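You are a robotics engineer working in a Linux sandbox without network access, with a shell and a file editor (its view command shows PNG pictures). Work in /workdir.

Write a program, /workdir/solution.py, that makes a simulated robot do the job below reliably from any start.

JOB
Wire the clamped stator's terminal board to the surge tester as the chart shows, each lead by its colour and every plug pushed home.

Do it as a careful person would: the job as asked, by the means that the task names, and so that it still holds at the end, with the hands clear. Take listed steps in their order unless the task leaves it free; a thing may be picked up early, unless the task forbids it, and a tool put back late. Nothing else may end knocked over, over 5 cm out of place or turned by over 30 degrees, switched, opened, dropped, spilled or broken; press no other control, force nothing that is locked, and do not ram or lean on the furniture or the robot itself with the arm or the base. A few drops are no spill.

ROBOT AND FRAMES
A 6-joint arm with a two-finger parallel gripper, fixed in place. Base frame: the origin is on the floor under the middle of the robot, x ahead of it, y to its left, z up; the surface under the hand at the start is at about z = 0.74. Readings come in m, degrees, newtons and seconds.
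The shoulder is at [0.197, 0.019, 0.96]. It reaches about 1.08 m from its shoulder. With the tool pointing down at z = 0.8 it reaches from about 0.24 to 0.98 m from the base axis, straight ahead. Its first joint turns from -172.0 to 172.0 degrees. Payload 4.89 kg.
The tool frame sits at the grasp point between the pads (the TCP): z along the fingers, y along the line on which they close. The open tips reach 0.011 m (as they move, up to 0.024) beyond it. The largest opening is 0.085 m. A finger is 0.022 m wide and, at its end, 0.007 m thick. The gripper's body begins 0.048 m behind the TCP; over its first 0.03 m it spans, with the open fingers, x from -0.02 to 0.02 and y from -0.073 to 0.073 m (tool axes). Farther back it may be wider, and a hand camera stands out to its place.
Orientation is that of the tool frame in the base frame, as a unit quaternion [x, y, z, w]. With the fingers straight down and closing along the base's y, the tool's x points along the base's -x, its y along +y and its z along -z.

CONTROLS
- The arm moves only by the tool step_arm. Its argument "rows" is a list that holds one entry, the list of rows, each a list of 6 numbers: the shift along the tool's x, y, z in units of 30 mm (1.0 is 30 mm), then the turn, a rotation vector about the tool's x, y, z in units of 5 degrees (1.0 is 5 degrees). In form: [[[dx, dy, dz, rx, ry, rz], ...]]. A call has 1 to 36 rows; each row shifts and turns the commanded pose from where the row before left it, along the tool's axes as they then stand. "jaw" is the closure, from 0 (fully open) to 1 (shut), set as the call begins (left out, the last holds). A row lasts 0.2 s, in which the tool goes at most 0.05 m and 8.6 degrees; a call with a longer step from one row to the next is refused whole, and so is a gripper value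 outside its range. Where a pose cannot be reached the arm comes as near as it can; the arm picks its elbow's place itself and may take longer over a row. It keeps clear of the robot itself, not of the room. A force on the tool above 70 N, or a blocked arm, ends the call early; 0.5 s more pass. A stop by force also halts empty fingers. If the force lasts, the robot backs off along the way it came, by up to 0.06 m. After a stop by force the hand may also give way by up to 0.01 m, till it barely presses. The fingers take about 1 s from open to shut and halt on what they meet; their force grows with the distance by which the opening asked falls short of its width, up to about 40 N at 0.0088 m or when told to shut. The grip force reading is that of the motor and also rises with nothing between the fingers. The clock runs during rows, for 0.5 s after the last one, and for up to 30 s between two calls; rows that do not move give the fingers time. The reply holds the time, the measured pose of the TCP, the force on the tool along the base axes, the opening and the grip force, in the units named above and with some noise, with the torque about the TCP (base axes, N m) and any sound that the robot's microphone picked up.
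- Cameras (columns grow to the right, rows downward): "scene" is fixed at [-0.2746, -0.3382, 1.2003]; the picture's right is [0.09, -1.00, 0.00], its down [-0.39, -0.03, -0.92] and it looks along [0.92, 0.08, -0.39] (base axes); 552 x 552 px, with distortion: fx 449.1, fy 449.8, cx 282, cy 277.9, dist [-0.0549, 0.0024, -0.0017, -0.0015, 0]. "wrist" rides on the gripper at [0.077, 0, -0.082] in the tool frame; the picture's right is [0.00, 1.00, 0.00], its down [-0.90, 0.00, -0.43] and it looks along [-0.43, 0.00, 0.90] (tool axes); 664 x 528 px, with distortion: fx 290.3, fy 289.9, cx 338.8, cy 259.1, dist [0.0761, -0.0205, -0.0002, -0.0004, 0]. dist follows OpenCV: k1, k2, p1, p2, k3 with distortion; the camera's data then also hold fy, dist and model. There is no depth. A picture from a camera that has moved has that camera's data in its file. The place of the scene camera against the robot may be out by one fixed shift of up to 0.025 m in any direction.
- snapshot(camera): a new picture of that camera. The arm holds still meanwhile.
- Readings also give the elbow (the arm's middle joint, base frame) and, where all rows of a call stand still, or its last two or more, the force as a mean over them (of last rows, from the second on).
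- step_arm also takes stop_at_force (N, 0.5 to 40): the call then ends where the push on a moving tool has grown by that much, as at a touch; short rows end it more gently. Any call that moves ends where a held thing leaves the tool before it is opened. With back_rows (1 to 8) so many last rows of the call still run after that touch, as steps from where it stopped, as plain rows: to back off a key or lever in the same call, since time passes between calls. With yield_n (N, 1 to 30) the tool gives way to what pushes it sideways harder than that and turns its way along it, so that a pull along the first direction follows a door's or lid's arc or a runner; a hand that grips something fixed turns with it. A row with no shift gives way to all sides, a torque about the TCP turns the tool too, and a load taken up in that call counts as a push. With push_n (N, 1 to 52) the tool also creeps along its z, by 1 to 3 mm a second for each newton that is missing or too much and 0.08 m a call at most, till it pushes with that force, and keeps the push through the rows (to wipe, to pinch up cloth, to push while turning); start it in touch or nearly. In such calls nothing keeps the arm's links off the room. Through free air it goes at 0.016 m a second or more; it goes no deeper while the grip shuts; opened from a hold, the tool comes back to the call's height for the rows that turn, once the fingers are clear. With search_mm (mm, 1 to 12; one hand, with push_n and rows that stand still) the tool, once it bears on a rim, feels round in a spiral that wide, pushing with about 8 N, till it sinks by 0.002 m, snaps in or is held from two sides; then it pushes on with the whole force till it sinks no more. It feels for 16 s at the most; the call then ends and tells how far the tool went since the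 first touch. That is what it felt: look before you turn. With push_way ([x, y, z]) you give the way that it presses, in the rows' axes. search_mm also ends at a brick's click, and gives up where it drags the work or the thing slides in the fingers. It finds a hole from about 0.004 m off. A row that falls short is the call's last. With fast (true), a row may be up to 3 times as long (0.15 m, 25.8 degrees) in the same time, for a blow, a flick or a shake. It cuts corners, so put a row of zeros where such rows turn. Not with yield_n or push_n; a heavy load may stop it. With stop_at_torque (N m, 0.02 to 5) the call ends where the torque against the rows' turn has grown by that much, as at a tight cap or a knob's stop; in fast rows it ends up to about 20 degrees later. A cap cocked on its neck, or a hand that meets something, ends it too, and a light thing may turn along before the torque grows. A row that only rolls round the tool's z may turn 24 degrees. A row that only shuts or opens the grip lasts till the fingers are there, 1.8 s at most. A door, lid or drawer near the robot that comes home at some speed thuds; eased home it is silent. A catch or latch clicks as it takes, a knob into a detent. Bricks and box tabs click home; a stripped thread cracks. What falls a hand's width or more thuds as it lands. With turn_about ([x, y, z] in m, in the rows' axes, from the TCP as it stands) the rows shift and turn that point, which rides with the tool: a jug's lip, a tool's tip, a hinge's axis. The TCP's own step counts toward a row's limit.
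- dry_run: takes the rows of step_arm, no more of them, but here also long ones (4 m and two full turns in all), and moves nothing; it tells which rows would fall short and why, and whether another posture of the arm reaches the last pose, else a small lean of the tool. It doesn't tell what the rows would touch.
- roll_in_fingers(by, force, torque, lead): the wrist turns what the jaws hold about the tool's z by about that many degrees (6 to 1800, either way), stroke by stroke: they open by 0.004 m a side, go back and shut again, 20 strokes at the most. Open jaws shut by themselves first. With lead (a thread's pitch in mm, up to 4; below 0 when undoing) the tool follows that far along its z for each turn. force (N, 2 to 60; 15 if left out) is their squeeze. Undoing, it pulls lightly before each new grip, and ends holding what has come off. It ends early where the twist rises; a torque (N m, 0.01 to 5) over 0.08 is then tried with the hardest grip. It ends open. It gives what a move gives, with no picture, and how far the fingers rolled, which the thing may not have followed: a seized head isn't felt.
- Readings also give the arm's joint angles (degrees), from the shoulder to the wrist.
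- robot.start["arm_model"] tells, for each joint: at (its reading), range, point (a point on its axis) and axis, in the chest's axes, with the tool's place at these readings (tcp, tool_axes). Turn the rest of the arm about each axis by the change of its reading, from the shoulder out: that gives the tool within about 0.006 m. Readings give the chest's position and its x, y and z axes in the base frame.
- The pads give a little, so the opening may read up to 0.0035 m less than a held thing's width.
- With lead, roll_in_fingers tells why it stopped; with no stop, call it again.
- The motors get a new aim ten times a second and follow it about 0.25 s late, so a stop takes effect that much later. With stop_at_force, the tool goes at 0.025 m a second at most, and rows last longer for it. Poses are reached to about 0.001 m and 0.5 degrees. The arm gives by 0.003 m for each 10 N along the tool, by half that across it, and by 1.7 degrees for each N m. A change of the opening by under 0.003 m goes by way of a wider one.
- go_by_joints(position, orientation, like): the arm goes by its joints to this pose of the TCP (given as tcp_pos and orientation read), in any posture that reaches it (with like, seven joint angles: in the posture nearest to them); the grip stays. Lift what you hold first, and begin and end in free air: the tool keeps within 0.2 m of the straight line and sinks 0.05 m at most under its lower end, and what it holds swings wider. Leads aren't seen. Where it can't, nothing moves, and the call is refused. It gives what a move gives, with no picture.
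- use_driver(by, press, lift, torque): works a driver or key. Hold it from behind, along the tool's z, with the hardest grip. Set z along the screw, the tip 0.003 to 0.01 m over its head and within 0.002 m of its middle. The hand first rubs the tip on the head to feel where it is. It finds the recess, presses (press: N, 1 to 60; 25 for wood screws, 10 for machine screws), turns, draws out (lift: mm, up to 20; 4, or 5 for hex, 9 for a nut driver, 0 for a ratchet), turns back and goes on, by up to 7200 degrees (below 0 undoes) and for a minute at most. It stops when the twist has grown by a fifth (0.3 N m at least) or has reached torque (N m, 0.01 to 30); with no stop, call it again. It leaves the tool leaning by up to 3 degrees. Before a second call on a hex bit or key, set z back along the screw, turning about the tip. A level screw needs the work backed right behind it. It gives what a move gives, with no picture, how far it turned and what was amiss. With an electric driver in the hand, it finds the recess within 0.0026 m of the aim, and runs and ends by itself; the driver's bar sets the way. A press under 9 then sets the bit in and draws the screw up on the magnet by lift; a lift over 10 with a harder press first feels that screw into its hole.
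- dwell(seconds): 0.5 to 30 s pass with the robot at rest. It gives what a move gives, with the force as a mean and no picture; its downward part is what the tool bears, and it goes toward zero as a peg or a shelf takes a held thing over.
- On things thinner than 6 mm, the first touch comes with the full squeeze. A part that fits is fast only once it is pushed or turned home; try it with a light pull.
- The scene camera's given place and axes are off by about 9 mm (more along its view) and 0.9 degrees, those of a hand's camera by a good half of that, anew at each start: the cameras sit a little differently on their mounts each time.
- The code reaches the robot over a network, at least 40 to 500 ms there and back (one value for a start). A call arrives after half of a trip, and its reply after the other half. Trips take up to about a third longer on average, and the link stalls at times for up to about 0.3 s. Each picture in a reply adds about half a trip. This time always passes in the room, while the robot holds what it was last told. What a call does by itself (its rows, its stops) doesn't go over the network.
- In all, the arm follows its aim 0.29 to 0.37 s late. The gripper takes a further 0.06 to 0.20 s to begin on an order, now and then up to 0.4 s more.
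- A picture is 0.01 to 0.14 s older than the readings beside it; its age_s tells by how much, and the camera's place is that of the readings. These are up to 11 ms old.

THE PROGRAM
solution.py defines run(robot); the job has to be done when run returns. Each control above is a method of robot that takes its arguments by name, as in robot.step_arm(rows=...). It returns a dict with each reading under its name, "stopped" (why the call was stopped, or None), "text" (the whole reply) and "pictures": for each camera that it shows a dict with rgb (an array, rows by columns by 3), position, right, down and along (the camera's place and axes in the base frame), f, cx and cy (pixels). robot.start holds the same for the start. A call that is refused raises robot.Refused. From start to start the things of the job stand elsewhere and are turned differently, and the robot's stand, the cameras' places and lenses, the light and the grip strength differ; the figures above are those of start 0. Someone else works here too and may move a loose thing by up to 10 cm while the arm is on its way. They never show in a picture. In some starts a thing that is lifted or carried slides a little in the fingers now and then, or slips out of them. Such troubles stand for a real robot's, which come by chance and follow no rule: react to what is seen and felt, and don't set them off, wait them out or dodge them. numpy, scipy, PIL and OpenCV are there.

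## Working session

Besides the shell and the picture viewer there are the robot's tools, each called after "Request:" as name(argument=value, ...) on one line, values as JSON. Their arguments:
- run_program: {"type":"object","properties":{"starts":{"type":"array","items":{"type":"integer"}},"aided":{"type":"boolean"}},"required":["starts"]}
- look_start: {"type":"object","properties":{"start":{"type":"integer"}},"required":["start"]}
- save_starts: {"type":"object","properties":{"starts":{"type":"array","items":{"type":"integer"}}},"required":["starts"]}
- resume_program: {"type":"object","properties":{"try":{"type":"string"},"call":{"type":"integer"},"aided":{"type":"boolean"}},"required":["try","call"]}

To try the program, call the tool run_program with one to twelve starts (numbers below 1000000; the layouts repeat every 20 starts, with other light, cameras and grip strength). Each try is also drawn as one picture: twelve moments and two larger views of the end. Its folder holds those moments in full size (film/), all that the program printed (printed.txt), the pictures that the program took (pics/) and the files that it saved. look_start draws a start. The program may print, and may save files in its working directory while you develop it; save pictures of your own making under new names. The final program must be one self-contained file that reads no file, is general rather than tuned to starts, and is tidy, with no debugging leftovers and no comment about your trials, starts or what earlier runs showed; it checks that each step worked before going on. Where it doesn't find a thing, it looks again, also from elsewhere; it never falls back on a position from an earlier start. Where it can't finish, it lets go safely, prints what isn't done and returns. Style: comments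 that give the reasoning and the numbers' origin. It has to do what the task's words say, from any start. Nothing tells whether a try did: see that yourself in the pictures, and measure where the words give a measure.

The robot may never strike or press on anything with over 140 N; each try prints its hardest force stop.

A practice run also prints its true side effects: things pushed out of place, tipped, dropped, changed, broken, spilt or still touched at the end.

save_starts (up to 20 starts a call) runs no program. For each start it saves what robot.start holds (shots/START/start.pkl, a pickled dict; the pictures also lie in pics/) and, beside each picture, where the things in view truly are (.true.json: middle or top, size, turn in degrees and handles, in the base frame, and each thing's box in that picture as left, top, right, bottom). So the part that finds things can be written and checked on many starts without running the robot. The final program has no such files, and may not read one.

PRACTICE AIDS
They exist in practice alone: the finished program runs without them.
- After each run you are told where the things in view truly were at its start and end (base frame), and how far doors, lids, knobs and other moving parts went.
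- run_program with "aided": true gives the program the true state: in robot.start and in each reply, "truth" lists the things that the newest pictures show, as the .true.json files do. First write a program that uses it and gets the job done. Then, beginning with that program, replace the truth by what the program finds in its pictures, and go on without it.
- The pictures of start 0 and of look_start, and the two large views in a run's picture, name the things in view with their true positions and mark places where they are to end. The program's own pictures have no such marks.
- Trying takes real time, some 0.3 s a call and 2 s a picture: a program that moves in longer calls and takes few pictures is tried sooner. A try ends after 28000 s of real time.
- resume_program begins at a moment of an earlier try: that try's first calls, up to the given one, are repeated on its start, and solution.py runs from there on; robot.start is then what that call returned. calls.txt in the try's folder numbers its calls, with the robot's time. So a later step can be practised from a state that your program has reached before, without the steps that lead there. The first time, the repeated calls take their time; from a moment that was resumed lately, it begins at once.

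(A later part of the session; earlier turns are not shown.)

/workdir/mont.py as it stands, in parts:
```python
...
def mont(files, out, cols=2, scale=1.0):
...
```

View /workdir/v/a.png

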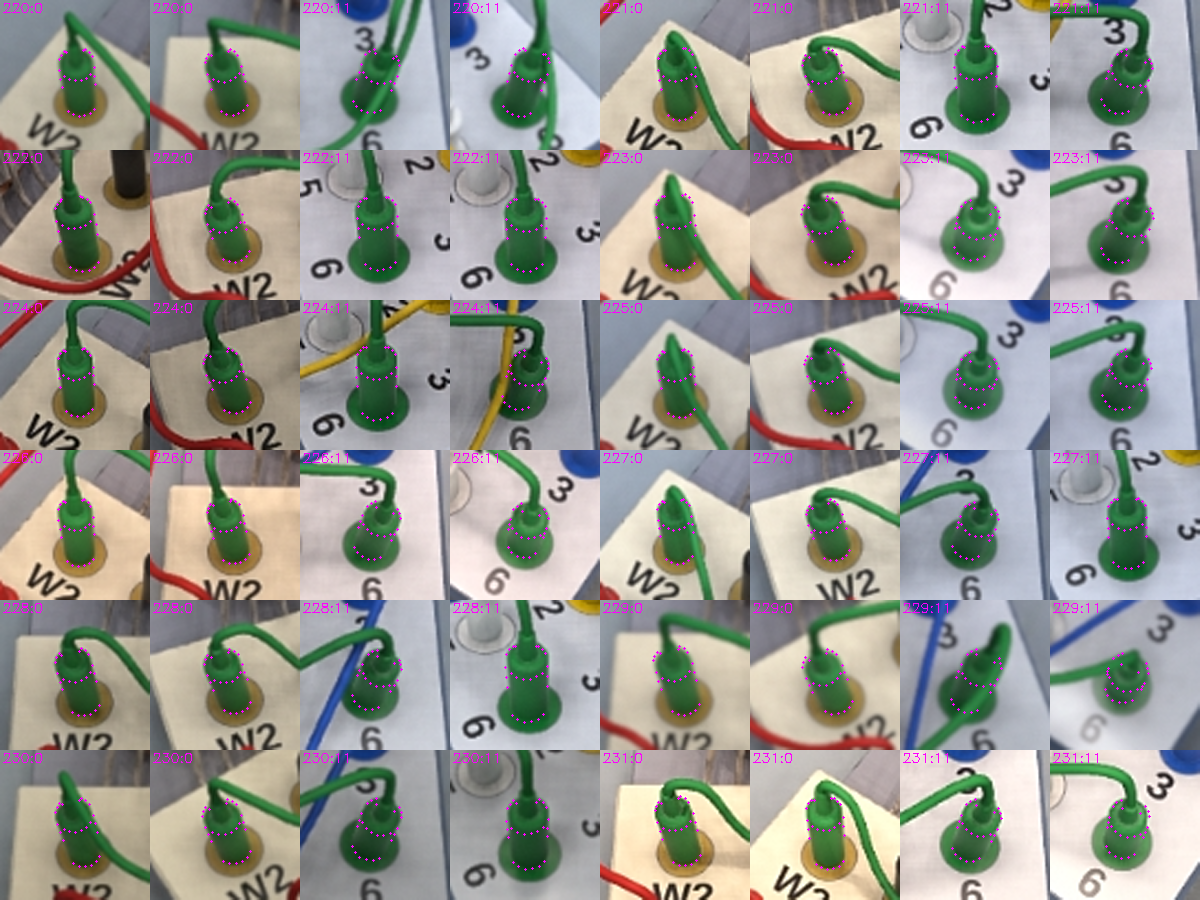

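Request:
run_program(starts=[232,233,234,235,236,237,238,239,253,254,257,258])

```text
start 232: the program ran to its end; ended at 978 s after 310 calls; force stops 0; side effects: none; picture: runs/031_start232/film.png
truly, at the start (base frame, m): red test lead middle [0.716, 0.126, 0.743]; red plug middle [0.831, 0.045, 0.747], turned -133.0 degrees; red plug middle [0.805, 0.017, 0.748], turned -132.0 degrees; yellow test lead middle [0.311, -0.312, 0.745]; yellow plug middle [0.44, -0.368, 0.747], turned -120.0 degrees; yellow plug middle [0.42, -0.4, 0.747], turned -119.0 degrees; blue test lead middle [0.805, -0.01, 0.743]; blue plug middle [0.878, -0.13, 0.747], turned -157.0 degrees; blue plug middle [0.843, -0.145, 0.747], turned -157.0 degrees; black test lead middle [0.167, -0.476, 0.743]; black plug middle [0.307, -0.485, 0.747], turned -102.0 degrees; black plug middle [0.299, -0.523, 0.747], turned -102.0 degrees; white test lead middle [0.846, 0.055, 0.743]; white plug middle [0.953, -0.001, 0.747], turned -97.0 degrees; white plug middle [0.949, -0.039, 0.747], turned -97.0 degrees; green test lead middle [0.322, -0.335, 0.743]
truly, at the end (base frame, m): red test lead middle [0.691, -0.169, 0.829]; red plug middle [0.564, -0.237, 0.793], turned 120.0 degrees; red plug middle [0.658, -0.069, 0.793], turned 88.0 degrees; yellow test lead middle [0.521, -0.175, 0.804]; yellow plug middle [0.532, -0.268, 0.793], turned 21.0 degrees; yellow plug middle [0.627, -0.099, 0.793], turned -6.0 degrees; blue test lead middle [0.621, -0.221, 0.835]; blue plug middle [0.501, -0.299, 0.793], turned 136.0 degrees; blue plug middle [0.596, -0.131, 0.793], turned 95.0 degrees; black test lead middle [0.6, -0.248, 0.85]; black plug middle [0.527, -0.2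, 0.793], turned -9.0 degrees; black plug middle [0.664, -0.136, 0.795], turned -125.0 degrees; white test lead middle [0.552, -0.147, 0.801]; white plug middle [0.496, -0.231, 0.793], turned -98.0 degrees; white plug middle [0.633, -0.168, 0.793], turned 114.0 degrees; green test lead middle [0.559, -0.154, 0.814]

start 233: the program ran to its end; ended at 1276 s after 463 calls; force stops 0; side effects: none; picture: runs/031_start233/film.png
truly, at the start (base frame, m): red test lead middle [0.404, 0.484, 0.743]; red plug middle [0.539, 0.522, 0.747], turned -82.0 degrees; red plug middle [0.544, 0.484, 0.747], turned -82.0 degrees; yellow test lead middle [0.357, -0.012, 0.743]; yellow plug middle [0.495, -0.033, 0.747], turned -107.0 degrees; yellow plug middle [0.484, -0.07, 0.747], turned -107.0 degrees; blue test lead middle [0.467, 0.384, 0.743]; blue plug middle [0.599, 0.424, 0.747], turned -75.0 degrees; blue plug middle [0.608, 0.387, 0.747], turned -75.0 degrees; black test lead middle [0.323, -0.286, 0.743]; black plug middle [0.456, -0.242, 0.747], turned -80.0 degrees; black plug middle [0.463, -0.279, 0.747], turned -80.0 degrees; white test lead middle [0.446, 0.574, 0.743]; white plug middle [0.585, 0.595, 0.747], turned -89.0 degrees; white plug middle [0.585, 0.556, 0.747], turned -89.0 degrees; green test lead middle [0.453, -0.09, 0.743]
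truly, at the end (base frame, m): red test lead middle [0.497, 0.272, 0.833]; red plug middle [0.466, 0.131, 0.793], turned -102.0 degrees; red plug middle [0.414, 0.317, 0.793], turned 141.0 degrees; yellow test lead middle [0.401, 0.14, 0.811]; yellow plug middle [0.414, 0.273, 0.793], turned 100.0 degrees; yellow plug middle [0.466, 0.087, 0.793], turned 107.0 degrees; blue test lead middle [0.449, 0.195, 0.797]; blue plug middle [0.414, 0.229, 0.793], turned 141.0 degrees; blue plug middle [0.466, 0.043, 0.794], turned 114.0 degrees; black test lead middle [0.385, 0.206, 0.839]; black plug middle [0.466, 0.273, 0.793], turned -160.0 degrees; black plug middle [0.414, 0.131, 0.793], turned 38.0 degrees; white test lead middle [0.388, 0.2, 0.799]; white plug middle [0.414, 0.087, 0.793], turned 168.0 degrees; white plug middle [0.466, 0.229, 0.793], turned 162.0 degrees; green test lead middle [0.403, 0.19, 0.818]
Trying again: the plug has slid in the fingers
Trying again: the plug slipped out of the fingers

start 234: the program ran to its end; ended at 1329 s after 403 calls; force stops 0; side effects: none; picture: runs/031_start234/film.png
truly, at the start (base frame, m): red test lead middle [0.351, 0.711, 0.746]; red plug middle [0.491, 0.734, 0.747], turned -86.0 degrees; red plug middle [0.487, 0.692, 0.748], turned -88.0 degrees; yellow test lead middle [0.334, 0.176, 0.743]; yellow plug middle [0.469, 0.139, 0.747], turned -97.0 degrees; blue test lead middle [0.377, 0.66, 0.745]; blue plug middle [0.515, 0.644, 0.747], turned -101.0 degrees; blue plug middle [0.507, 0.611, 0.747], turned -103.0 degrees; black test lead middle [0.353, 0.024, 0.744]; black plug middle [0.48, -0.035, 0.748], turned -124.0 degrees; black plug middle [0.459, -0.068, 0.748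], turned -123.0 degrees; white test lead middle [0.407, 0.752, 0.744]; white plug middle [0.507, 0.85, 0.747], turned -55.0 degrees; white plug middle [0.531, 0.821, 0.747], turned -53.0 degrees; green test lead middle [0.391, -0.021, 0.744]; green plug middle [0.496, 0.071, 0.747], turned -58.0 degrees
truly, at the end (base frame, m): red test lead middle [0.497, 0.476, 0.825]; red plug middle [0.466, 0.331, 0.793], turned 126.0 degrees; red plug middle [0.414, 0.517, 0.793], turned 149.0 degrees; yellow test lead middle [0.493, 0.386, 0.831]; yellow plug middle [0.414, 0.473, 0.793], turned -168.0 degrees; yellow plug middle [0.466, 0.287, 0.793], turned 81.0 degrees; blue test lead middle [0.511, 0.375, 0.834]; blue plug middle [0.466, 0.243, 0.794], turned 173.0 degrees; blue plug middle [0.414, 0.429, 0.793], turned 130.0 degrees; black test lead middle [0.507, 0.346, 0.846]; black plug middle [0.414, 0.331, 0.793], turned 55.0 degrees; black plug middle [0.466, 0.473, 0.793], turned 36.0 degrees; white test lead middle [0.385, 0.405, 0.799]; white plug middle [0.414, 0.287, 0.793], turned 130.0 degrees; white plug middle [0.466, 0.429, 0.793], turned -8.0 degrees; green test lead middle [0.469, 0.374, 0.849]
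Trying again: the plug has slid in the fingers

start 235: the program ran to its end; ended at 1293 s after 388 calls; force stops 0; side effects: none; picture: runs/031_start235/film.png
truly, at the start (base frame, m): red test lead middle [0.903, 0.065, 0.743]; red plug middle [1.022, -0.009, 0.747], turned -130.0 degrees; red plug middle [0.997, -0.038, 0.747], turned -130.0 degrees; yellow test lead middle [0.489, -0.211, 0.743]; yellow plug middle [0.547, -0.34, 0.747], turned -160.0 degrees; yellow plug middle [0.51, -0.347, 0.747], turned -164.0 degrees; blue test lead middle [0.867, -0.02, 0.743]; blue plug middle [0.98, -0.099, 0.747], turned -127.0 degrees; blue plug middle [0.957, -0.129, 0.747], turned -127.0 degrees; black test lead middle [0.233, -0.399, 0.743]; black plug middle [0.37, -0.427, 0.747], turned -110.0 degrees; black plug middle [0.357, -0.463, 0.747], turned -110.0 degrees; white test lead middle [1.005, 0.05, 0.743]; white plug middle [1.121, -0.029, 0.747], turned -132.0 degrees; white plug middle [1.095, -0.058, 0.747], turned -132.0 degrees; green test lead middle [0.473, -0.32, 0.743]
truly, at the end (base frame, m): red test lead middle [0.797, -0.129, 0.83]; red plug middle [0.67, -0.201, 0.793], turned 126.0 degrees; red plug middle [0.764, -0.033, 0.793], turned 100.0 degrees; yellow test lead middle [0.624, -0.13, 0.806]; yellow plug middle [0.639, -0.233, 0.793], turned 31.0 degrees; yellow plug middle [0.733, -0.064, 0.793], turned 13.0 degrees; blue test lead middle [0.608, -0.15, 0.798]; blue plug middle [0.702, -0.095, 0.793], turned 94.0 degrees; blue plug middle [0.607, -0.264, 0.793], turned -48.0 degrees; black test lead middle [0.707, -0.216, 0.847]; black plug middle [0.633, -0.165, 0.793], turned -4.0 degrees;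 black plug middle [0.77, -0.102, 0.794], turned -73.0 degrees; white test lead middle [0.643, -0.1, 0.808]; white plug middle [0.739, -0.132, 0.793], turned 166.0 degrees; white plug middle [0.602, -0.196, 0.793], turned 148.0 degrees; green test lead middle [0.647, -0.107, 0.821]
Trying again: the fingers closed to 7.1 mm, not on what they were meant for alone
Trying again: the plug has slid in the fingers
Trying again: the fingers closed to 0.1 mm, not on what they were meant for alone

start 236: the program ran to its end; ended at 1646 s after 510 calls; force stops 0; side effects: none; picture: runs/031_start236/film.png
truly, at the start (base frame, m): red test lead middle [0.688, -0.219, 0.743]; red plug middle [0.807, -0.291, 0.747], turned -129.0 degrees; red plug middle [0.784, -0.321, 0.747], turned -129.0 degrees; yellow test lead middle [0.183, -0.534, 0.743]; yellow plug middle [0.299, -0.615, 0.748], turned -118.0 degrees; blue test lead middle [0.629, -0.264, 0.743]; blue plug middle [0.736, -0.354, 0.747], turned -138.0 degrees; blue plug middle [0.708, -0.38, 0.747], turned -138.0 degrees; black test lead middle [0.278, -0.688, 0.743]; black plug middle [0.332, -0.818, 0.747], turned -165.0 degrees; black plug middle [0.295, -0.828, 0.747], turned -165.0 degrees; white test lead middle [0.699, -0.025, 0.743]; white plug middle [0.809, -0.113, 0.747], turned -136.0 degrees; white plug middle [0.781, -0.139, 0.747], turned -136.0 degrees; green test lead middle [0.257, -0.606, 0.745]
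truly, at the end (base frame, m): red test lead middle [0.412, -0.341, 0.817]; red plug middle [0.422, -0.449, 0.793], turned 46.0 degrees; red plug middle [0.517, -0.281, 0.793], turned 135.0 degrees; yellow test lead middle [0.379, -0.361, 0.807]; yellow plug middle [0.391, -0.48, 0.793], turned -6.0 degrees; yellow plug middle [0.486, -0.312, 0.793], turned -13.0 degrees; blue test lead middle [0.379, -0.395, 0.818]; blue plug middle [0.455, -0.343, 0.793], turned 97.0 degrees; blue plug middle [0.36, -0.511, 0.793], turned -68.0 degrees; black test lead middle [0.3, -0.453, 0.767]; black plug middle [0.419, -0.395, 0.787], turned 116.0 degrees; black plug middle [0.385, -0.344, 0.748], turned 141.0 degrees; white test lead middle [0.406, -0.352, 0.827]; white plug middle [0.354, -0.443, 0.793], turned 27.0 degrees; white plug middle [0.491, -0.38, 0.793], turned 56.0 degrees; green test lead middle [0.423, -0.374, 0.806]
Trying again: no loose black plug was seen
Trying again: the fingers did not get down beside the plug
Trying again: no loose black plug was seen
Trying again: the hand was stopped on its way: stopped in row 2: the force on the tool changed by as much as was asked; the commanded pose now lies on the row's line, as far along as the tool got
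Trying again: the plug slipped out of the fingers
Trying again: no loose black plug was seen
Trying again: the black plug lies where the hand cannot get at it
Trying again: no loose black plug was seen
Trying again: no loose black plug was seen
Trying again: no loose black plug was seen
Trying again: no loose black plug was seen
Not done: socket 2 of the terminal board lacks its black plug
Not done: socket 4 of the tester lacks its black plug

start 237: the program ran to its end; ended at 1167 s after 382 calls; force stops 0; side effects: none; picture: runs/031_start237/film.png
truly, at the start (base frame, m): red test lead middle [0.658, -0.42, 0.743]; red plug middle [0.68, -0.558, 0.747], turned -178.0 degrees; red plug middle [0.642, -0.559, 0.747], turned -178.0 degrees; yellow test lead middle [0.146, -0.359, 0.743]; yellow plug middle [0.099, -0.493, 0.747], turned 144.0 degrees; yellow plug middle [0.067, -0.471, 0.747], turned 144.0 degrees; blue test lead middle [0.609, -0.316, 0.743]; blue plug middle [0.604, -0.456, 0.747], turned 170.0 degrees; blue plug middle [0.566, -0.45, 0.747], turned 170.0 degrees; black test lead middle [-0.069, -0.452, 0.743]; black plug middle [-0.067, -0.592, 0.747], turned 173.0 degrees; black plug middle [-0.105, -0.588, 0.747], turned 173.0 degrees; white test lead middle [0.768, -0.45, 0.743]; white plug middle [0.788, -0.589, 0.747], turned -179.0 degrees; white plug middle [0.75, -0.589, 0.747], turned -179.0 degrees; green test lead middle [0.038, -0.465, 0.743]
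truly, at the end (base frame, m): red test lead middle [0.42, -0.498, 0.834]; red plug middle [0.281, -0.466, 0.793], turned 177.0 degrees; red plug middle [0.467, -0.414, 0.793], turned 50.0 degrees; yellow test lead middle [0.324, -0.378, 0.823]; yellow plug middle [0.423, -0.414, 0.793], turned 93.0 degrees; yellow plug middle [0.237, -0.466, 0.793], turned -13.0 degrees; blue test lead middle [0.327, -0.501, 0.829]; blue plug middle [0.193, -0.466, 0.793], turned 41.0 degrees; blue plug middle [0.379, -0.414, 0.793], turned 50.0 degrees; black test lead middle [0.305, -0.508, 0.849]; black plug middle [0.281, -0.414, 0.793], turned -44.0 degrees; black plug middle [0.423, -0.466, 0.793], turned -156.0 degrees; white test lead middle [0.346, -0.389, 0.794]; white plug middle [0.237, -0.414, 0.793], turned 67.0 degrees; white plug middle [0.379, -0.466, 0.793], turned 65.0 degrees; green test lead middle [0.338, -0.41, 0.834]
Trying again: the plug slipped out of the fingers
Trying again: the plug slipped out of the fingers

start 238: the program ran to its end; ended at 967 s after 306 calls; force stops 0; side effects: none; picture: runs/031_start238/film.png
truly, at the start (base frame, m): red test lead middle [0.721, 0.154, 0.744]; red plug middle [0.768, 0.021, 0.747], turned -165.0 degrees; red plug middle [0.712, 0.013, 0.748], turned -178.0 degrees; yellow test lead middle [0.344, -0.256, 0.754]; yellow plug middle [0.387, -0.389, 0.747], turned 19.0 degrees; blue test lead middle [0.697, 0.058, 0.743]; blue plug middle [0.772, -0.06, 0.747], turned -157.0 degrees; blue plug middle [0.737, -0.075, 0.747], turned -157.0 degrees; black test lead middle [0.184, -0.436, 0.743]; black plug middle [0.276, -0.542, 0.747], turned -147.0 degrees; black plug middle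 [0.244, -0.563, 0.747], turned -147.0 degrees; white test lead middle [0.777, 0.179, 0.744]; white plug middle [0.887, 0.097, 0.747], turned -136.0 degrees; white plug middle [0.866, 0.068, 0.747], turned -138.0 degrees; green test lead middle [0.235, -0.29, 0.743]; green plug middle [0.294, -0.418, 0.747], turned -162.0 degrees
truly, at the end (base frame, m): red test lead middle [0.487, -0.117, 0.795]; red plug middle [0.588, -0.069, 0.793], turned 87.0 degrees; red plug middle [0.493, -0.237, 0.793], turned -50.0 degrees; yellow test lead middle [0.491, -0.163, 0.817]; yellow plug middle [0.556, -0.1, 0.793], turned -156.0 degrees; yellow plug middle [0.462, -0.268, 0.793], turned -120.0 degrees; blue test lead middle [0.554, -0.232, 0.828]; blue plug middle [0.431, -0.299, 0.793], turned 136.0 degrees; blue plug middle [0.525, -0.131, 0.793], turned 95.0 degrees; black test lead middle [0.535, -0.252, 0.845]; black plug middle [0.456, -0.2, 0.793], turned -3.0 degrees; black plug middle [0.593, -0.136, 0.793], turned 5.0 degrees; white test lead middle [0.477, -0.138, 0.801]; white plug middle [0.425, -0.231, 0.793], turned 144.0 degrees; white plug middle [0.562, -0.168, 0.793], turned 108.0 degrees; green test lead middle [0.483, -0.144, 0.825]

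start 239: the program ran to its end; ended at 1421 s after 515 calls; force stops 0; side effects: none; picture: runs/031_start239/film.png
truly, at the start (base frame, m): red test lead middle [0.975, -0.016, 0.743]; red plug middle [1.048, -0.135, 0.747], turned -156.0 degrees; red plug middle [1.013, -0.151, 0.747], turned -156.0 degrees; yellow test lead middle [0.513, -0.332, 0.743]; yellow plug middle [0.593, -0.449, 0.747], turned -172.0 degrees; yellow plug middle [0.555, -0.454, 0.747], turned -172.0 degrees; blue test lead middle [0.71, 0.075, 0.743]; blue plug middle [0.839, 0.02, 0.747], turned -121.0 degrees; blue plug middle [0.819, -0.013, 0.747], turned -121.0 degrees; black test lead middle [0.287, -0.341, 0.743]; black plug middle [0.384, -0.443, 0.747], turned -144.0 degrees; black plug middle [0.353, -0.466, 0.747], turned -144.0 degrees; white test lead middle [1.055, 0.14, 0.743]; white plug middle [1.104, 0.009, 0.747], turned -167.0 degrees; white plug middle [1.066, 0.001, 0.747], turned -167.0 degrees; green test lead middle [0.408, -0.431, 0.743]
truly, at the end (base frame, m): red test lead middle [0.755, -0.159, 0.828]; red plug middle [0.634, -0.237, 0.793], turned -137.0 degrees; red plug middle [0.729, -0.069, 0.793], turned 89.0 degrees; yellow test lead middle [0.616, -0.206, 0.843]; yellow plug middle [0.698, -0.099, 0.793], turned -144.0 degrees; yellow plug middle [0.603, -0.268, 0.793], turned 40.0 degrees; blue test lead middle [0.579, -0.17, 0.797]; blue plug middle [0.572, -0.299, 0.793], turned 116.0 degrees; blue plug middle [0.667, -0.131, 0.793], turned 98.0 degrees; black test lead middle [0.652, -0.24, 0.841]; black plug middle [0.597, -0.2, 0.793], turned -5.0 degrees; black plug middle [0.735, -0.136, 0.793], turned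 3.0 degrees; white test lead middle [0.608, -0.141, 0.798]; white plug middle [0.566, -0.231, 0.793], turned 108.0 degrees; white plug middle [0.703, -0.168, 0.793], turned 166.0 degrees; green test lead middle [0.633, -0.165, 0.812]
Trying again: the fingers closed to 6.0 mm, not on what they were meant for alone
Trying again: the plug has slid in the fingers
Trying again: the plug slipped out of the fingers
Trying again: the fingers closed to 0.0 mm, not on what they were meant for alone
Trying again: the fingers did not get down beside the plug
Trying again: the plug slipped out of the fingers

start 253: the program ran to its end; ended at 1087 s after 391 calls; force stops 0; side effects: none; picture: runs/031_start253/film.png
truly, at the start (base frame, m): red test lead middle [0.404, 0.484, 0.743]; red plug middle [0.539, 0.522, 0.747], turned -82.0 degrees; red plug middle [0.544, 0.484, 0.747], turned -82.0 degrees; yellow test lead middle [0.357, -0.012, 0.743]; yellow plug middle [0.495, -0.033, 0.747], turned -107.0 degrees; yellow plug middle [0.484, -0.07, 0.747], turned -107.0 degrees; blue test lead middle [0.467, 0.384, 0.743]; blue plug middle [0.599, 0.424, 0.747], turned -75.0 degrees; blue plug middle [0.608, 0.387, 0.747], turned -75.0 degrees; black test lead middle [0.323, -0.286, 0.743]; black plug middle [0.456, -0.242, 0.747], turned -80.0 degrees; black plug middle [0.463, -0.279, 0.747], turned -80.0 degrees; white test lead middle [0.446, 0.574, 0.743]; white plug middle [0.585, 0.595, 0.747], turned -89.0 degrees; white plug middle [0.585, 0.556, 0.747], turned -89.0 degrees; green test lead middle [0.453, -0.09, 0.743]
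truly, at the end (base frame, m): red test lead middle [0.497, 0.273, 0.832]; red plug middle [0.466, 0.131, 0.793], turned -100.0 degrees; red plug middle [0.414, 0.317, 0.793], turned 142.0 degrees; yellow test lead middle [0.472, 0.239, 0.822]; yellow plug middle [0.466, 0.087, 0.793], turned 106.0 degrees; yellow plug middle [0.414, 0.273, 0.793], turned 138.0 degrees; blue test lead middle [0.387, 0.126, 0.794]; blue plug middle [0.414, 0.229, 0.793], turned 143.0 degrees; blue plug middle [0.466, 0.043, 0.793], turned -14.0 degrees; black test lead middle [0.381, 0.211, 0.843]; black plug middle [0.466, 0.273, 0.793], turned -180.0 degrees; black plug middle [0.414, 0.131, 0.793], turned 37.0 degrees; white test lead middle [0.383, 0.193, 0.795]; white plug middle [0.414, 0.087, 0.793], turned 177.0 degrees; white plug middle [0.466, 0.229, 0.793], turned 157.0 degrees; green test lead middle [0.415, 0.196, 0.831]

start 254: the program ran to its end; ended at 1614 s after 485 calls; force stops 0; side effects: none; picture: runs/031_start254/film.png
truly, at the start (base frame, m): red test lead middle [0.351, 0.711, 0.746]; red plug middle [0.491, 0.734, 0.747], turned -86.0 degrees; red plug middle [0.487, 0.692, 0.748], turned -88.0 degrees; yellow test lead middle [0.334, 0.176, 0.743]; yellow plug middle [0.474, 0.177, 0.747], turned -97.0 degrees; yellow plug middle [0.469, 0.139, 0.747], turned -97.0 degrees; blue test lead middle [0.377, 0.66, 0.745]; blue plug middle [0.515, 0.644, 0.747], turned -101.0 degrees; blue plug middle [0.507, 0.611, 0.747], turned -103.0 degrees; black test lead middle [0.353, 0.024, 0.744]; black plug middle [0.48, -0.035, 0.748], turned -124.0 degrees; black plug middle [0.459, -0.068, 0.748], turned -123.0 degrees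; white test lead middle [0.407, 0.752, 0.744]; white plug middle [0.507, 0.85, 0.747], turned -55.0 degrees; white plug middle [0.531, 0.821, 0.747], turned -53.0 degrees; green test lead middle [0.391, -0.021, 0.744]
truly, at the end (base frame, m): red test lead middle [0.388, 0.418, 0.8]; red plug middle [0.414, 0.517, 0.793], turned 150.0 degrees; red plug middle [0.466, 0.331, 0.793], turned 70.0 degrees; yellow test lead middle [0.495, 0.388, 0.824]; yellow plug middle [0.414, 0.473, 0.794], turned -159.0 degrees; yellow plug middle [0.466, 0.287, 0.793], turned 79.0 degrees; blue test lead middle [0.517, 0.369, 0.833]; blue plug middle [0.466, 0.243, 0.793], turned 168.0 degrees; blue plug middle [0.414, 0.429, 0.793], turned 128.0 degrees; black test lead middle [0.513, 0.353, 0.845]; black plug middle [0.414, 0.331, 0.793], turned 53.0 degrees; black plug middle [0.466, 0.473, 0.794], turned 50.0 degrees; white test lead middle [0.419, 0.428, 0.812]; white plug middle [0.414, 0.287, 0.793], turned 150.0 degrees; white plug middle [0.466, 0.429, 0.793], turned -32.0 degrees; green test lead middle [0.467, 0.374, 0.849]
Trying again: the plug has slid in the fingers

start 257: the program ran to its end; ended at 1236 s after 419 calls; force stops 0; side effects: none; picture: runs/031_start257/film.png
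truly, at the start (base frame, m): red test lead middle [0.658, -0.42, 0.743]; red plug middle [0.68, -0.558, 0.747], turned -178.0 degrees; red plug middle [0.642, -0.559, 0.747], turned -178.0 degrees; yellow test lead middle [0.146, -0.359, 0.743]; yellow plug middle [0.099, -0.493, 0.747], turned 144.0 degrees; yellow plug middle [0.067, -0.471, 0.747], turned 144.0 degrees; blue test lead middle [0.609, -0.316, 0.743]; blue plug middle [0.604, -0.456, 0.747], turned 170.0 degrees; blue plug middle [0.566, -0.45, 0.747], turned 170.0 degrees; black test lead middle [-0.069, -0.452, 0.743]; black plug middle [-0.067, -0.592, 0.747], turned 173.0 degrees; black plug middle [-0.105, -0.588, 0.747], turned 173.0 degrees; white test lead middle [0.768, -0.45, 0.743]; white plug middle [0.788, -0.589, 0.747], turned -179.0 degrees; white plug middle [0.75, -0.589, 0.747], turned -179.0 degrees; green test lead middle [0.038, -0.465, 0.743]
truly, at the end (base frame, m): red test lead middle [0.422, -0.496, 0.828]; red plug middle [0.281, -0.466, 0.793], turned 176.0 degrees; red plug middle [0.467, -0.414, 0.793], turned 58.0 degrees; yellow test lead middle [0.32, -0.38, 0.816]; yellow plug middle [0.423, -0.414, 0.793], turned 113.0 degrees; yellow plug middle [0.237, -0.466, 0.793], turned -12.0 degrees; blue test lead middle [0.324, -0.506, 0.83]; blue plug middle [0.193, -0.466, 0.793], turned 53.0 degrees; blue plug middle [0.379, -0.414, 0.793], turned 52.0 degrees; black test lead middle [0.309, -0.512, 0.844]; black plug middle [0.281, -0.414, 0.793], turned -45.0 degrees; black plug middle [0.423, -0.466, 0.793], turned -154.0 degrees; white test lead middle [0.342, -0.387, 0.792]; white plug middle [0.237, -0.414, 0.793], turned 86.0 degrees; white plug middle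 [0.379, -0.466, 0.793], turned 74.0 degrees; green test lead middle [0.336, -0.413, 0.831]
Trying again: the fingers closed to 7.1 mm, not on what they were meant for alone
Trying again: the plug slipped out of the fingers

start 258: the program ran to its end; ended at 1051 s after 345 calls; force stops 0; side effects: none; picture: runs/031_start258/film.png
truly, at the start (base frame, m): red test lead middle [0.721, 0.154, 0.744]; red plug middle [0.768, 0.021, 0.747], turned -165.0 degrees; red plug middle [0.712, 0.013, 0.748], turned -178.0 degrees; yellow test lead middle [0.344, -0.256, 0.754]; yellow plug middle [0.418, -0.369, 0.747], turned 36.0 degrees; yellow plug middle [0.387, -0.389, 0.747], turned 19.0 degrees; blue test lead middle [0.697, 0.058, 0.743]; blue plug middle [0.772, -0.061, 0.747], turned -157.0 degrees; blue plug middle [0.737, -0.076, 0.747], turned -157.0 degrees; black test lead middle [0.184, -0.436, 0.743]; black plug middle [0.276, -0.542, 0.747], turned -147.0 degrees; black plug middle [0.244, -0.563, 0.747], turned -147.0 degrees; white test lead middle [0.777, 0.179, 0.744]; white plug middle [0.887, 0.097, 0.747], turned -136.0 degrees; white plug middle [0.866, 0.068, 0.747], turned -138.0 degrees; green test lead middle [0.235, -0.29, 0.743]
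truly, at the end (base frame, m): red test lead middle [0.507, -0.11, 0.802]; red plug middle [0.493, -0.237, 0.793], turned 131.0 degrees; red plug middle [0.587, -0.069, 0.793], turned 106.0 degrees; yellow test lead middle [0.495, -0.152, 0.826]; yellow plug middle [0.556, -0.1, 0.793], turned -179.0 degrees; yellow plug middle [0.462, -0.268, 0.793], turned -112.0 degrees; blue test lead middle [0.554, -0.236, 0.83]; blue plug middle [0.431, -0.299, 0.793], turned 126.0 degrees; blue plug middle [0.525, -0.131, 0.793], turned 94.0 degrees; black test lead middle [0.529, -0.252, 0.844]; black plug middle [0.456, -0.2, 0.793], turned -6.0 degrees; black plug middle [0.593, -0.137, 0.793], turned -66.0 degrees; white test lead middle [0.477, -0.133, 0.807]; white plug middle [0.425, -0.231, 0.793], turned -119.0 degrees; white plug middle [0.562, -0.168, 0.793], turned -70.0 degrees; green test lead middle [0.482, -0.143, 0.833]
Trying again: the plug has slid in the fingers
```

```bash
cd /workdir && ls runs/031_start232 runs/031_start232/film; ls runs/031_start232/pics | tail -5; python3 bare.py 031; cat seq.py
```

```text
runs/031_start232:
calls.txt
film
film.png
pics
printed.txt
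solution.py

runs/031_start232/film:
00_0s.png
01_28s.png
02_67s.png
03_92s.png
04_123s.png
05_156s.png
06_238s.png
07_361s.png
08_467s.png
09_596s.png
10_789s.png
11_978s.png
351_wrist.png
353_wrist.json
353_wrist.png
355_wrist.json
355_wrist.png
232 shows [0.71 0.69 0.5  0.8  0.73 0.37 0.64 0.64 0.54 0.75 0.19 0.54] 
    flush [0.33 0.2  0.29 0.4  0.28 0.14 0.5  0.48 0.38 0.27 0.08 0.42]
233 shows [0.6  0.63 0.4  0.82 0.62 0.26 0.72 0.58 0.59 0.73 0.35 0.68] 
    flush [0.33 0.14 0.15 0.34 0.19 0.03 0.32 0.25 0.21 0.35 0.01 0.21]
234 shows [0.74 0.67 0.48 0.77 0.76 0.59 0.58 0.6  0.65 0.71 0.27 0.59] 
    flush [0.34 0.22 0.26 0.39 0.25 0.22 0.36 0.4  0.3  0.29 0.05 0.45]
235 shows [0.61 0.67 0.5  0.75 0.77 0.58 0.8  0.71 0.58 0.67 0.29 0.63] 
    flush [0.41 0.1  0.28 0.41 0.27 0.25 0.46 0.46 0.34 0.4  0.02 0.35]
236 shows [0.68 0.   0.57 0.68 0.71 0.57 0.68 0.57 0.59 0.05 0.4  0.65] 
    flush [ 0.4  -0.05  0.25  0.43  0.33  0.18  0.55  0.4   0.45 -0.1   0.06  0.34]
237 shows [0.6  0.72 0.5  0.74 0.77 0.46 0.64 0.53 0.64 0.38 0.2  0.36] 
    flush [0.27 0.25 0.25 0.37 0.36 0.21 0.55 0.42 0.51 0.08 0.15 0.41]
238 shows [0.72 0.71 0.46 0.65 0.67 0.34 0.64 0.68 0.71 0.63 0.3  0.64] 
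    flush [0.4  0.29 0.27 0.27 0.29 0.16 0.46 0.39 0.41 0.07 0.07 0.28]
239 shows [0.51 0.75 0.49 0.79 0.72 0.39 0.61 0.52 0.66 0.61 0.23 0.57] 
    flush [0.24 0.35 0.22 0.44 0.32 0.03 0.46 0.32 0.38 0.29 0.09 0.43]
253 shows [0.69 0.67 0.57 0.8  0.72 0.61 0.73 0.72 0.64 0.67 0.26 0.69] 
    flush [ 0.46  0.23  0.23  0.27  0.28  0.23  0.53  0.48  0.43  0.23 -0.05  0.26]
254 shows [0.73 0.74 0.61 0.74 0.77 0.67 0.68 0.55 0.72 0.73 0.4  0.69] 
    flush [0.23 0.27 0.13 0.29 0.27 0.3  0.42 0.29 0.42 0.26 0.17 0.47]
257 shows [0.65 0.71 0.47 0.73 0.75 0.47 0.71 0.65 0.63 0.09 0.15 0.5 ] 
    flush [0.31 0.31 0.24 0.49 0.43 0.22 0.56 0.35 0.53 0.03 0.15 0.48]
258 shows [0.75 0.68 0.52 0.77 0.7  0.4  0.62 0.66 0.67 0.76 0.34 0.66] 
    flush [0.52 0.26 0.2  0.38 0.2  0.16 0.47 0.45 0.49 0.42 0.2  0.3 ]
from bare import *
run='runs/'+sys.argv[1]; a,b_=int(sys.argv[2]),int(sys.argv[3]); cols=int(sys.argv[4]); sc=float(sys.argv[5])
T={int(l.split()[0]):l.split()[1] for l in open(run+'/calls.txt')}
ims=[]
for s in stems(run):
    n=int(os.path.basename(s).split('_')[0])
    if a<=n<=b_:
        im=cv2.imread(s+'.png'); cv2.putText(im,f'{n} t{T.get(n)}',(5,40),0,1.4,(255,0,255),3); ims.append(im)
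print(len(ims)); mont(ims,'v/a.png',cols,sc)
```

View /workdir/v/a.png

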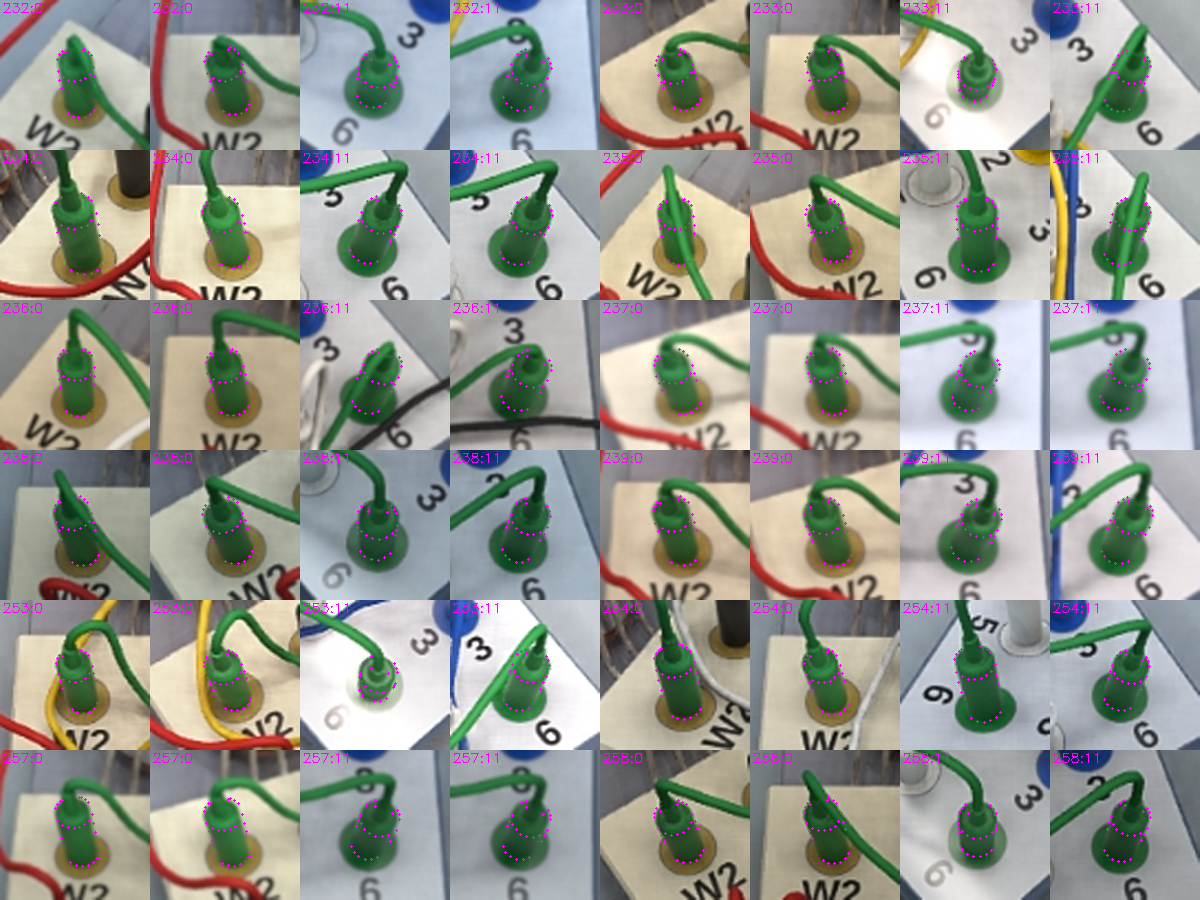

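View /workdir/runs/031_start236/film.png

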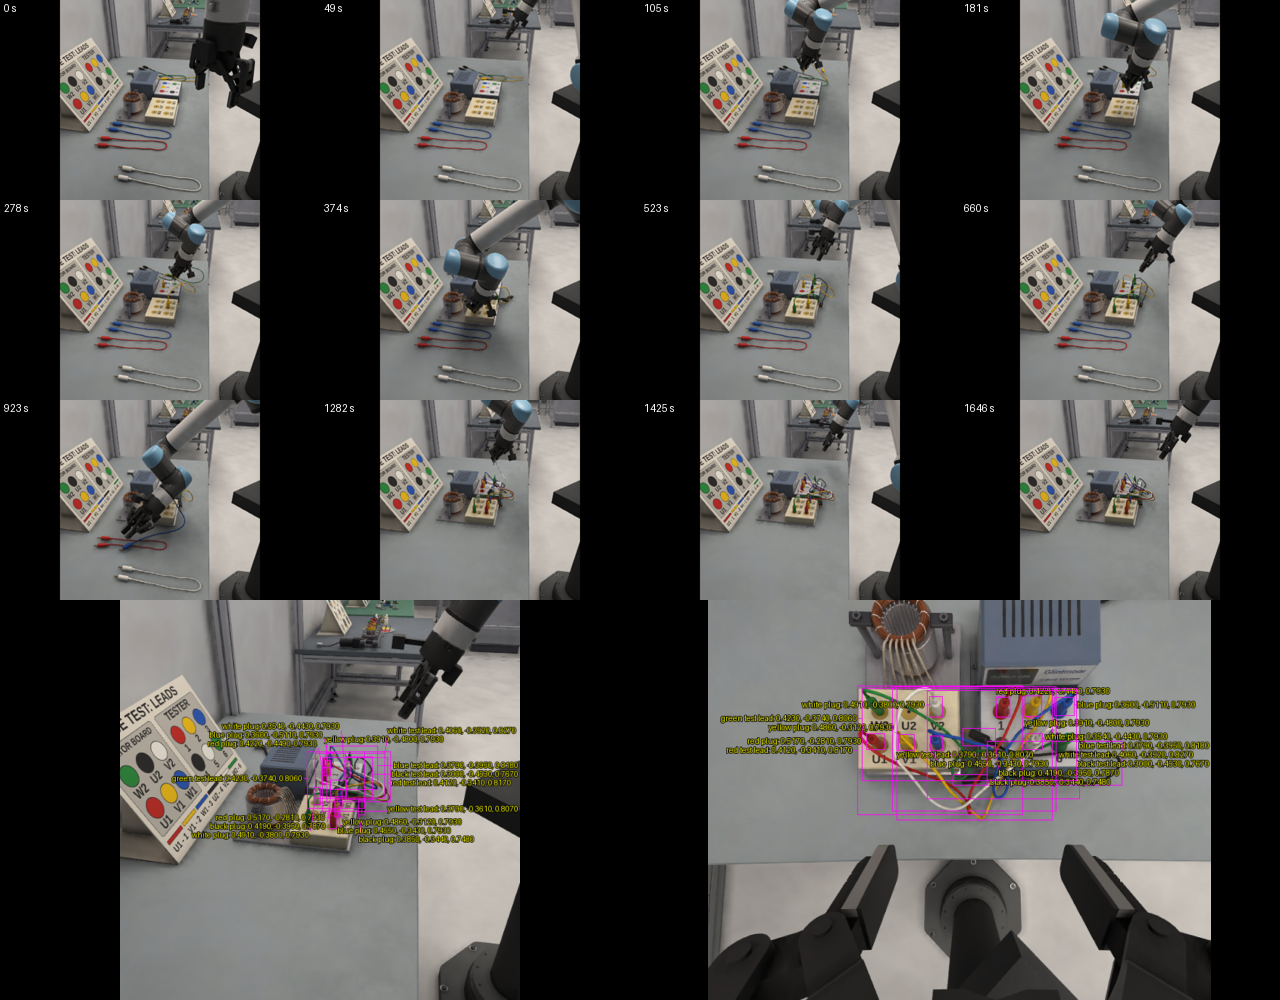

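```bash
cd /workdir && head -5 runs/031_start236/calls.txt; ls runs/031_start236/pics | grep wrist.png | tr '\n' ' ' | sed 's/_wrist.png//g'; python3 seq.py 031_start236 100 235 6 0.42
```

```text
1 7.6 s step_arm
2 12.4 s go_by_joints
3 14.7 s step_arm
4 15.1 s snapshot
5 18.6 s step_arm
000 006 008 011 013 016 018 021 024 027 036 038 054 058 064 066 080 083 085 093 095 111 115 121 123 136 139 142 153 156 158 172 176 181 185 189 192 195 197 199 201 204 208 212 216 220 222 224 226 235 237 241 243 245 247 250 265 267 269 271 273 275 277 279 282 290 292 306 310 316 318 331 333 342 344 346 351 353 367 369 375 377 389 391 396 398 410 413 419 421 432 436 440 442 444 447 450 452 455 457 459 461 463 465 467 469 471 473 476 478 481 483 485 487 489 491 493 496 498 502 506 508 510 512 514 516 518 520 522 525 527 529 531 533 535 538 540 542 544 546 548 551 553 555 557 559 561 29
```

View /workdir/v/a.png

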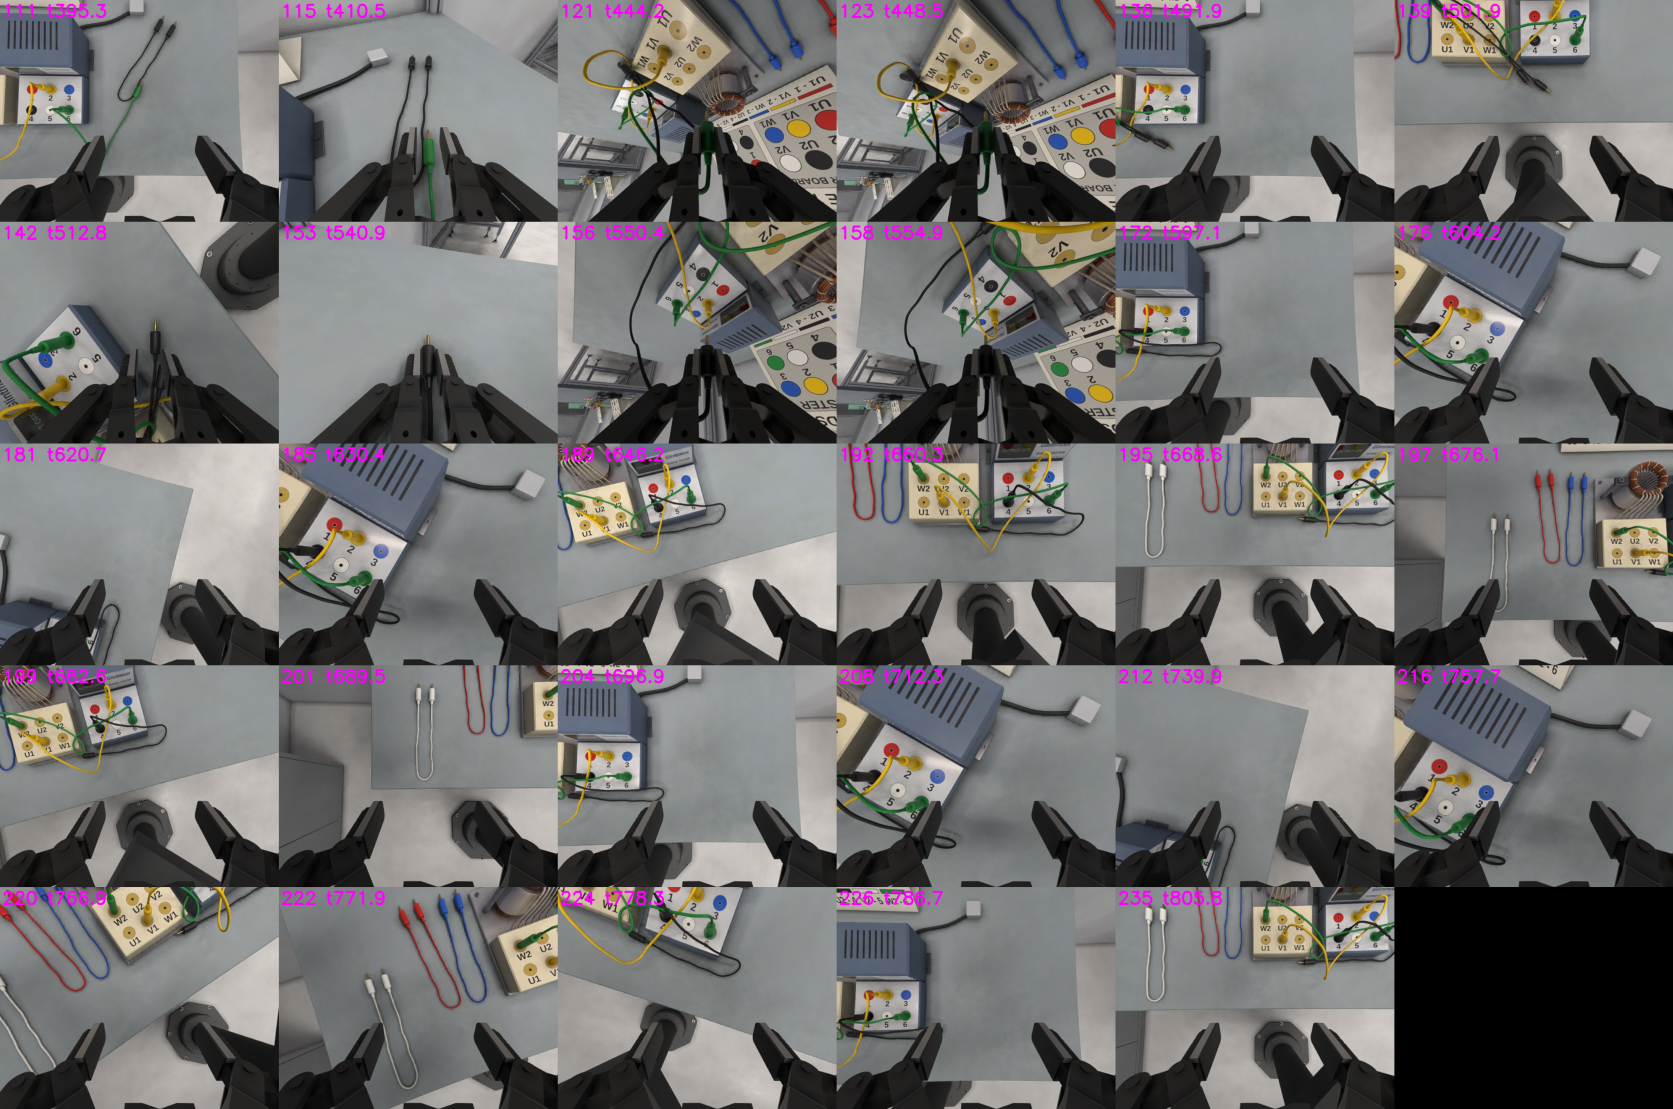

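```bash
cd /workdir && cat > pk.py <<'E'
from bare import *
# pk.py RUN cols scale n[:x0,y0,x1,y1] ...
run='runs/'+sys.argv[1]; cols=int(sys.argv[2]); sc=float(sys.argv[3]); ims=[]
for a in sys.argv[4:]:
    n,*box=a.split(':'); im=cv2.imread(f'{run}/pics/{int(n):03d}_wrist.png')
    if box:
        x0,y0,x1,y1=map(int,box[0].split(',')); im=cv2.resize(im[y0:y1,x0:x1],(664,528),interpolation=cv2.INTER_CUBIC)
    cv2.putText(im,n,(5,30),0,1,(255,0,255),2); ims.append(im)
mont(ims,'v/a.png',cols,sc)
E
python3 pk.py 031_start236 3 0.85 83 85 111:200,40,500,280 115:200,230,500,470 139:120,0,420,240 192:200,50,500,290 195:340,60,640,300 224:60,0,400,270 235:340,60,640,300
```

```text
(no output)
```

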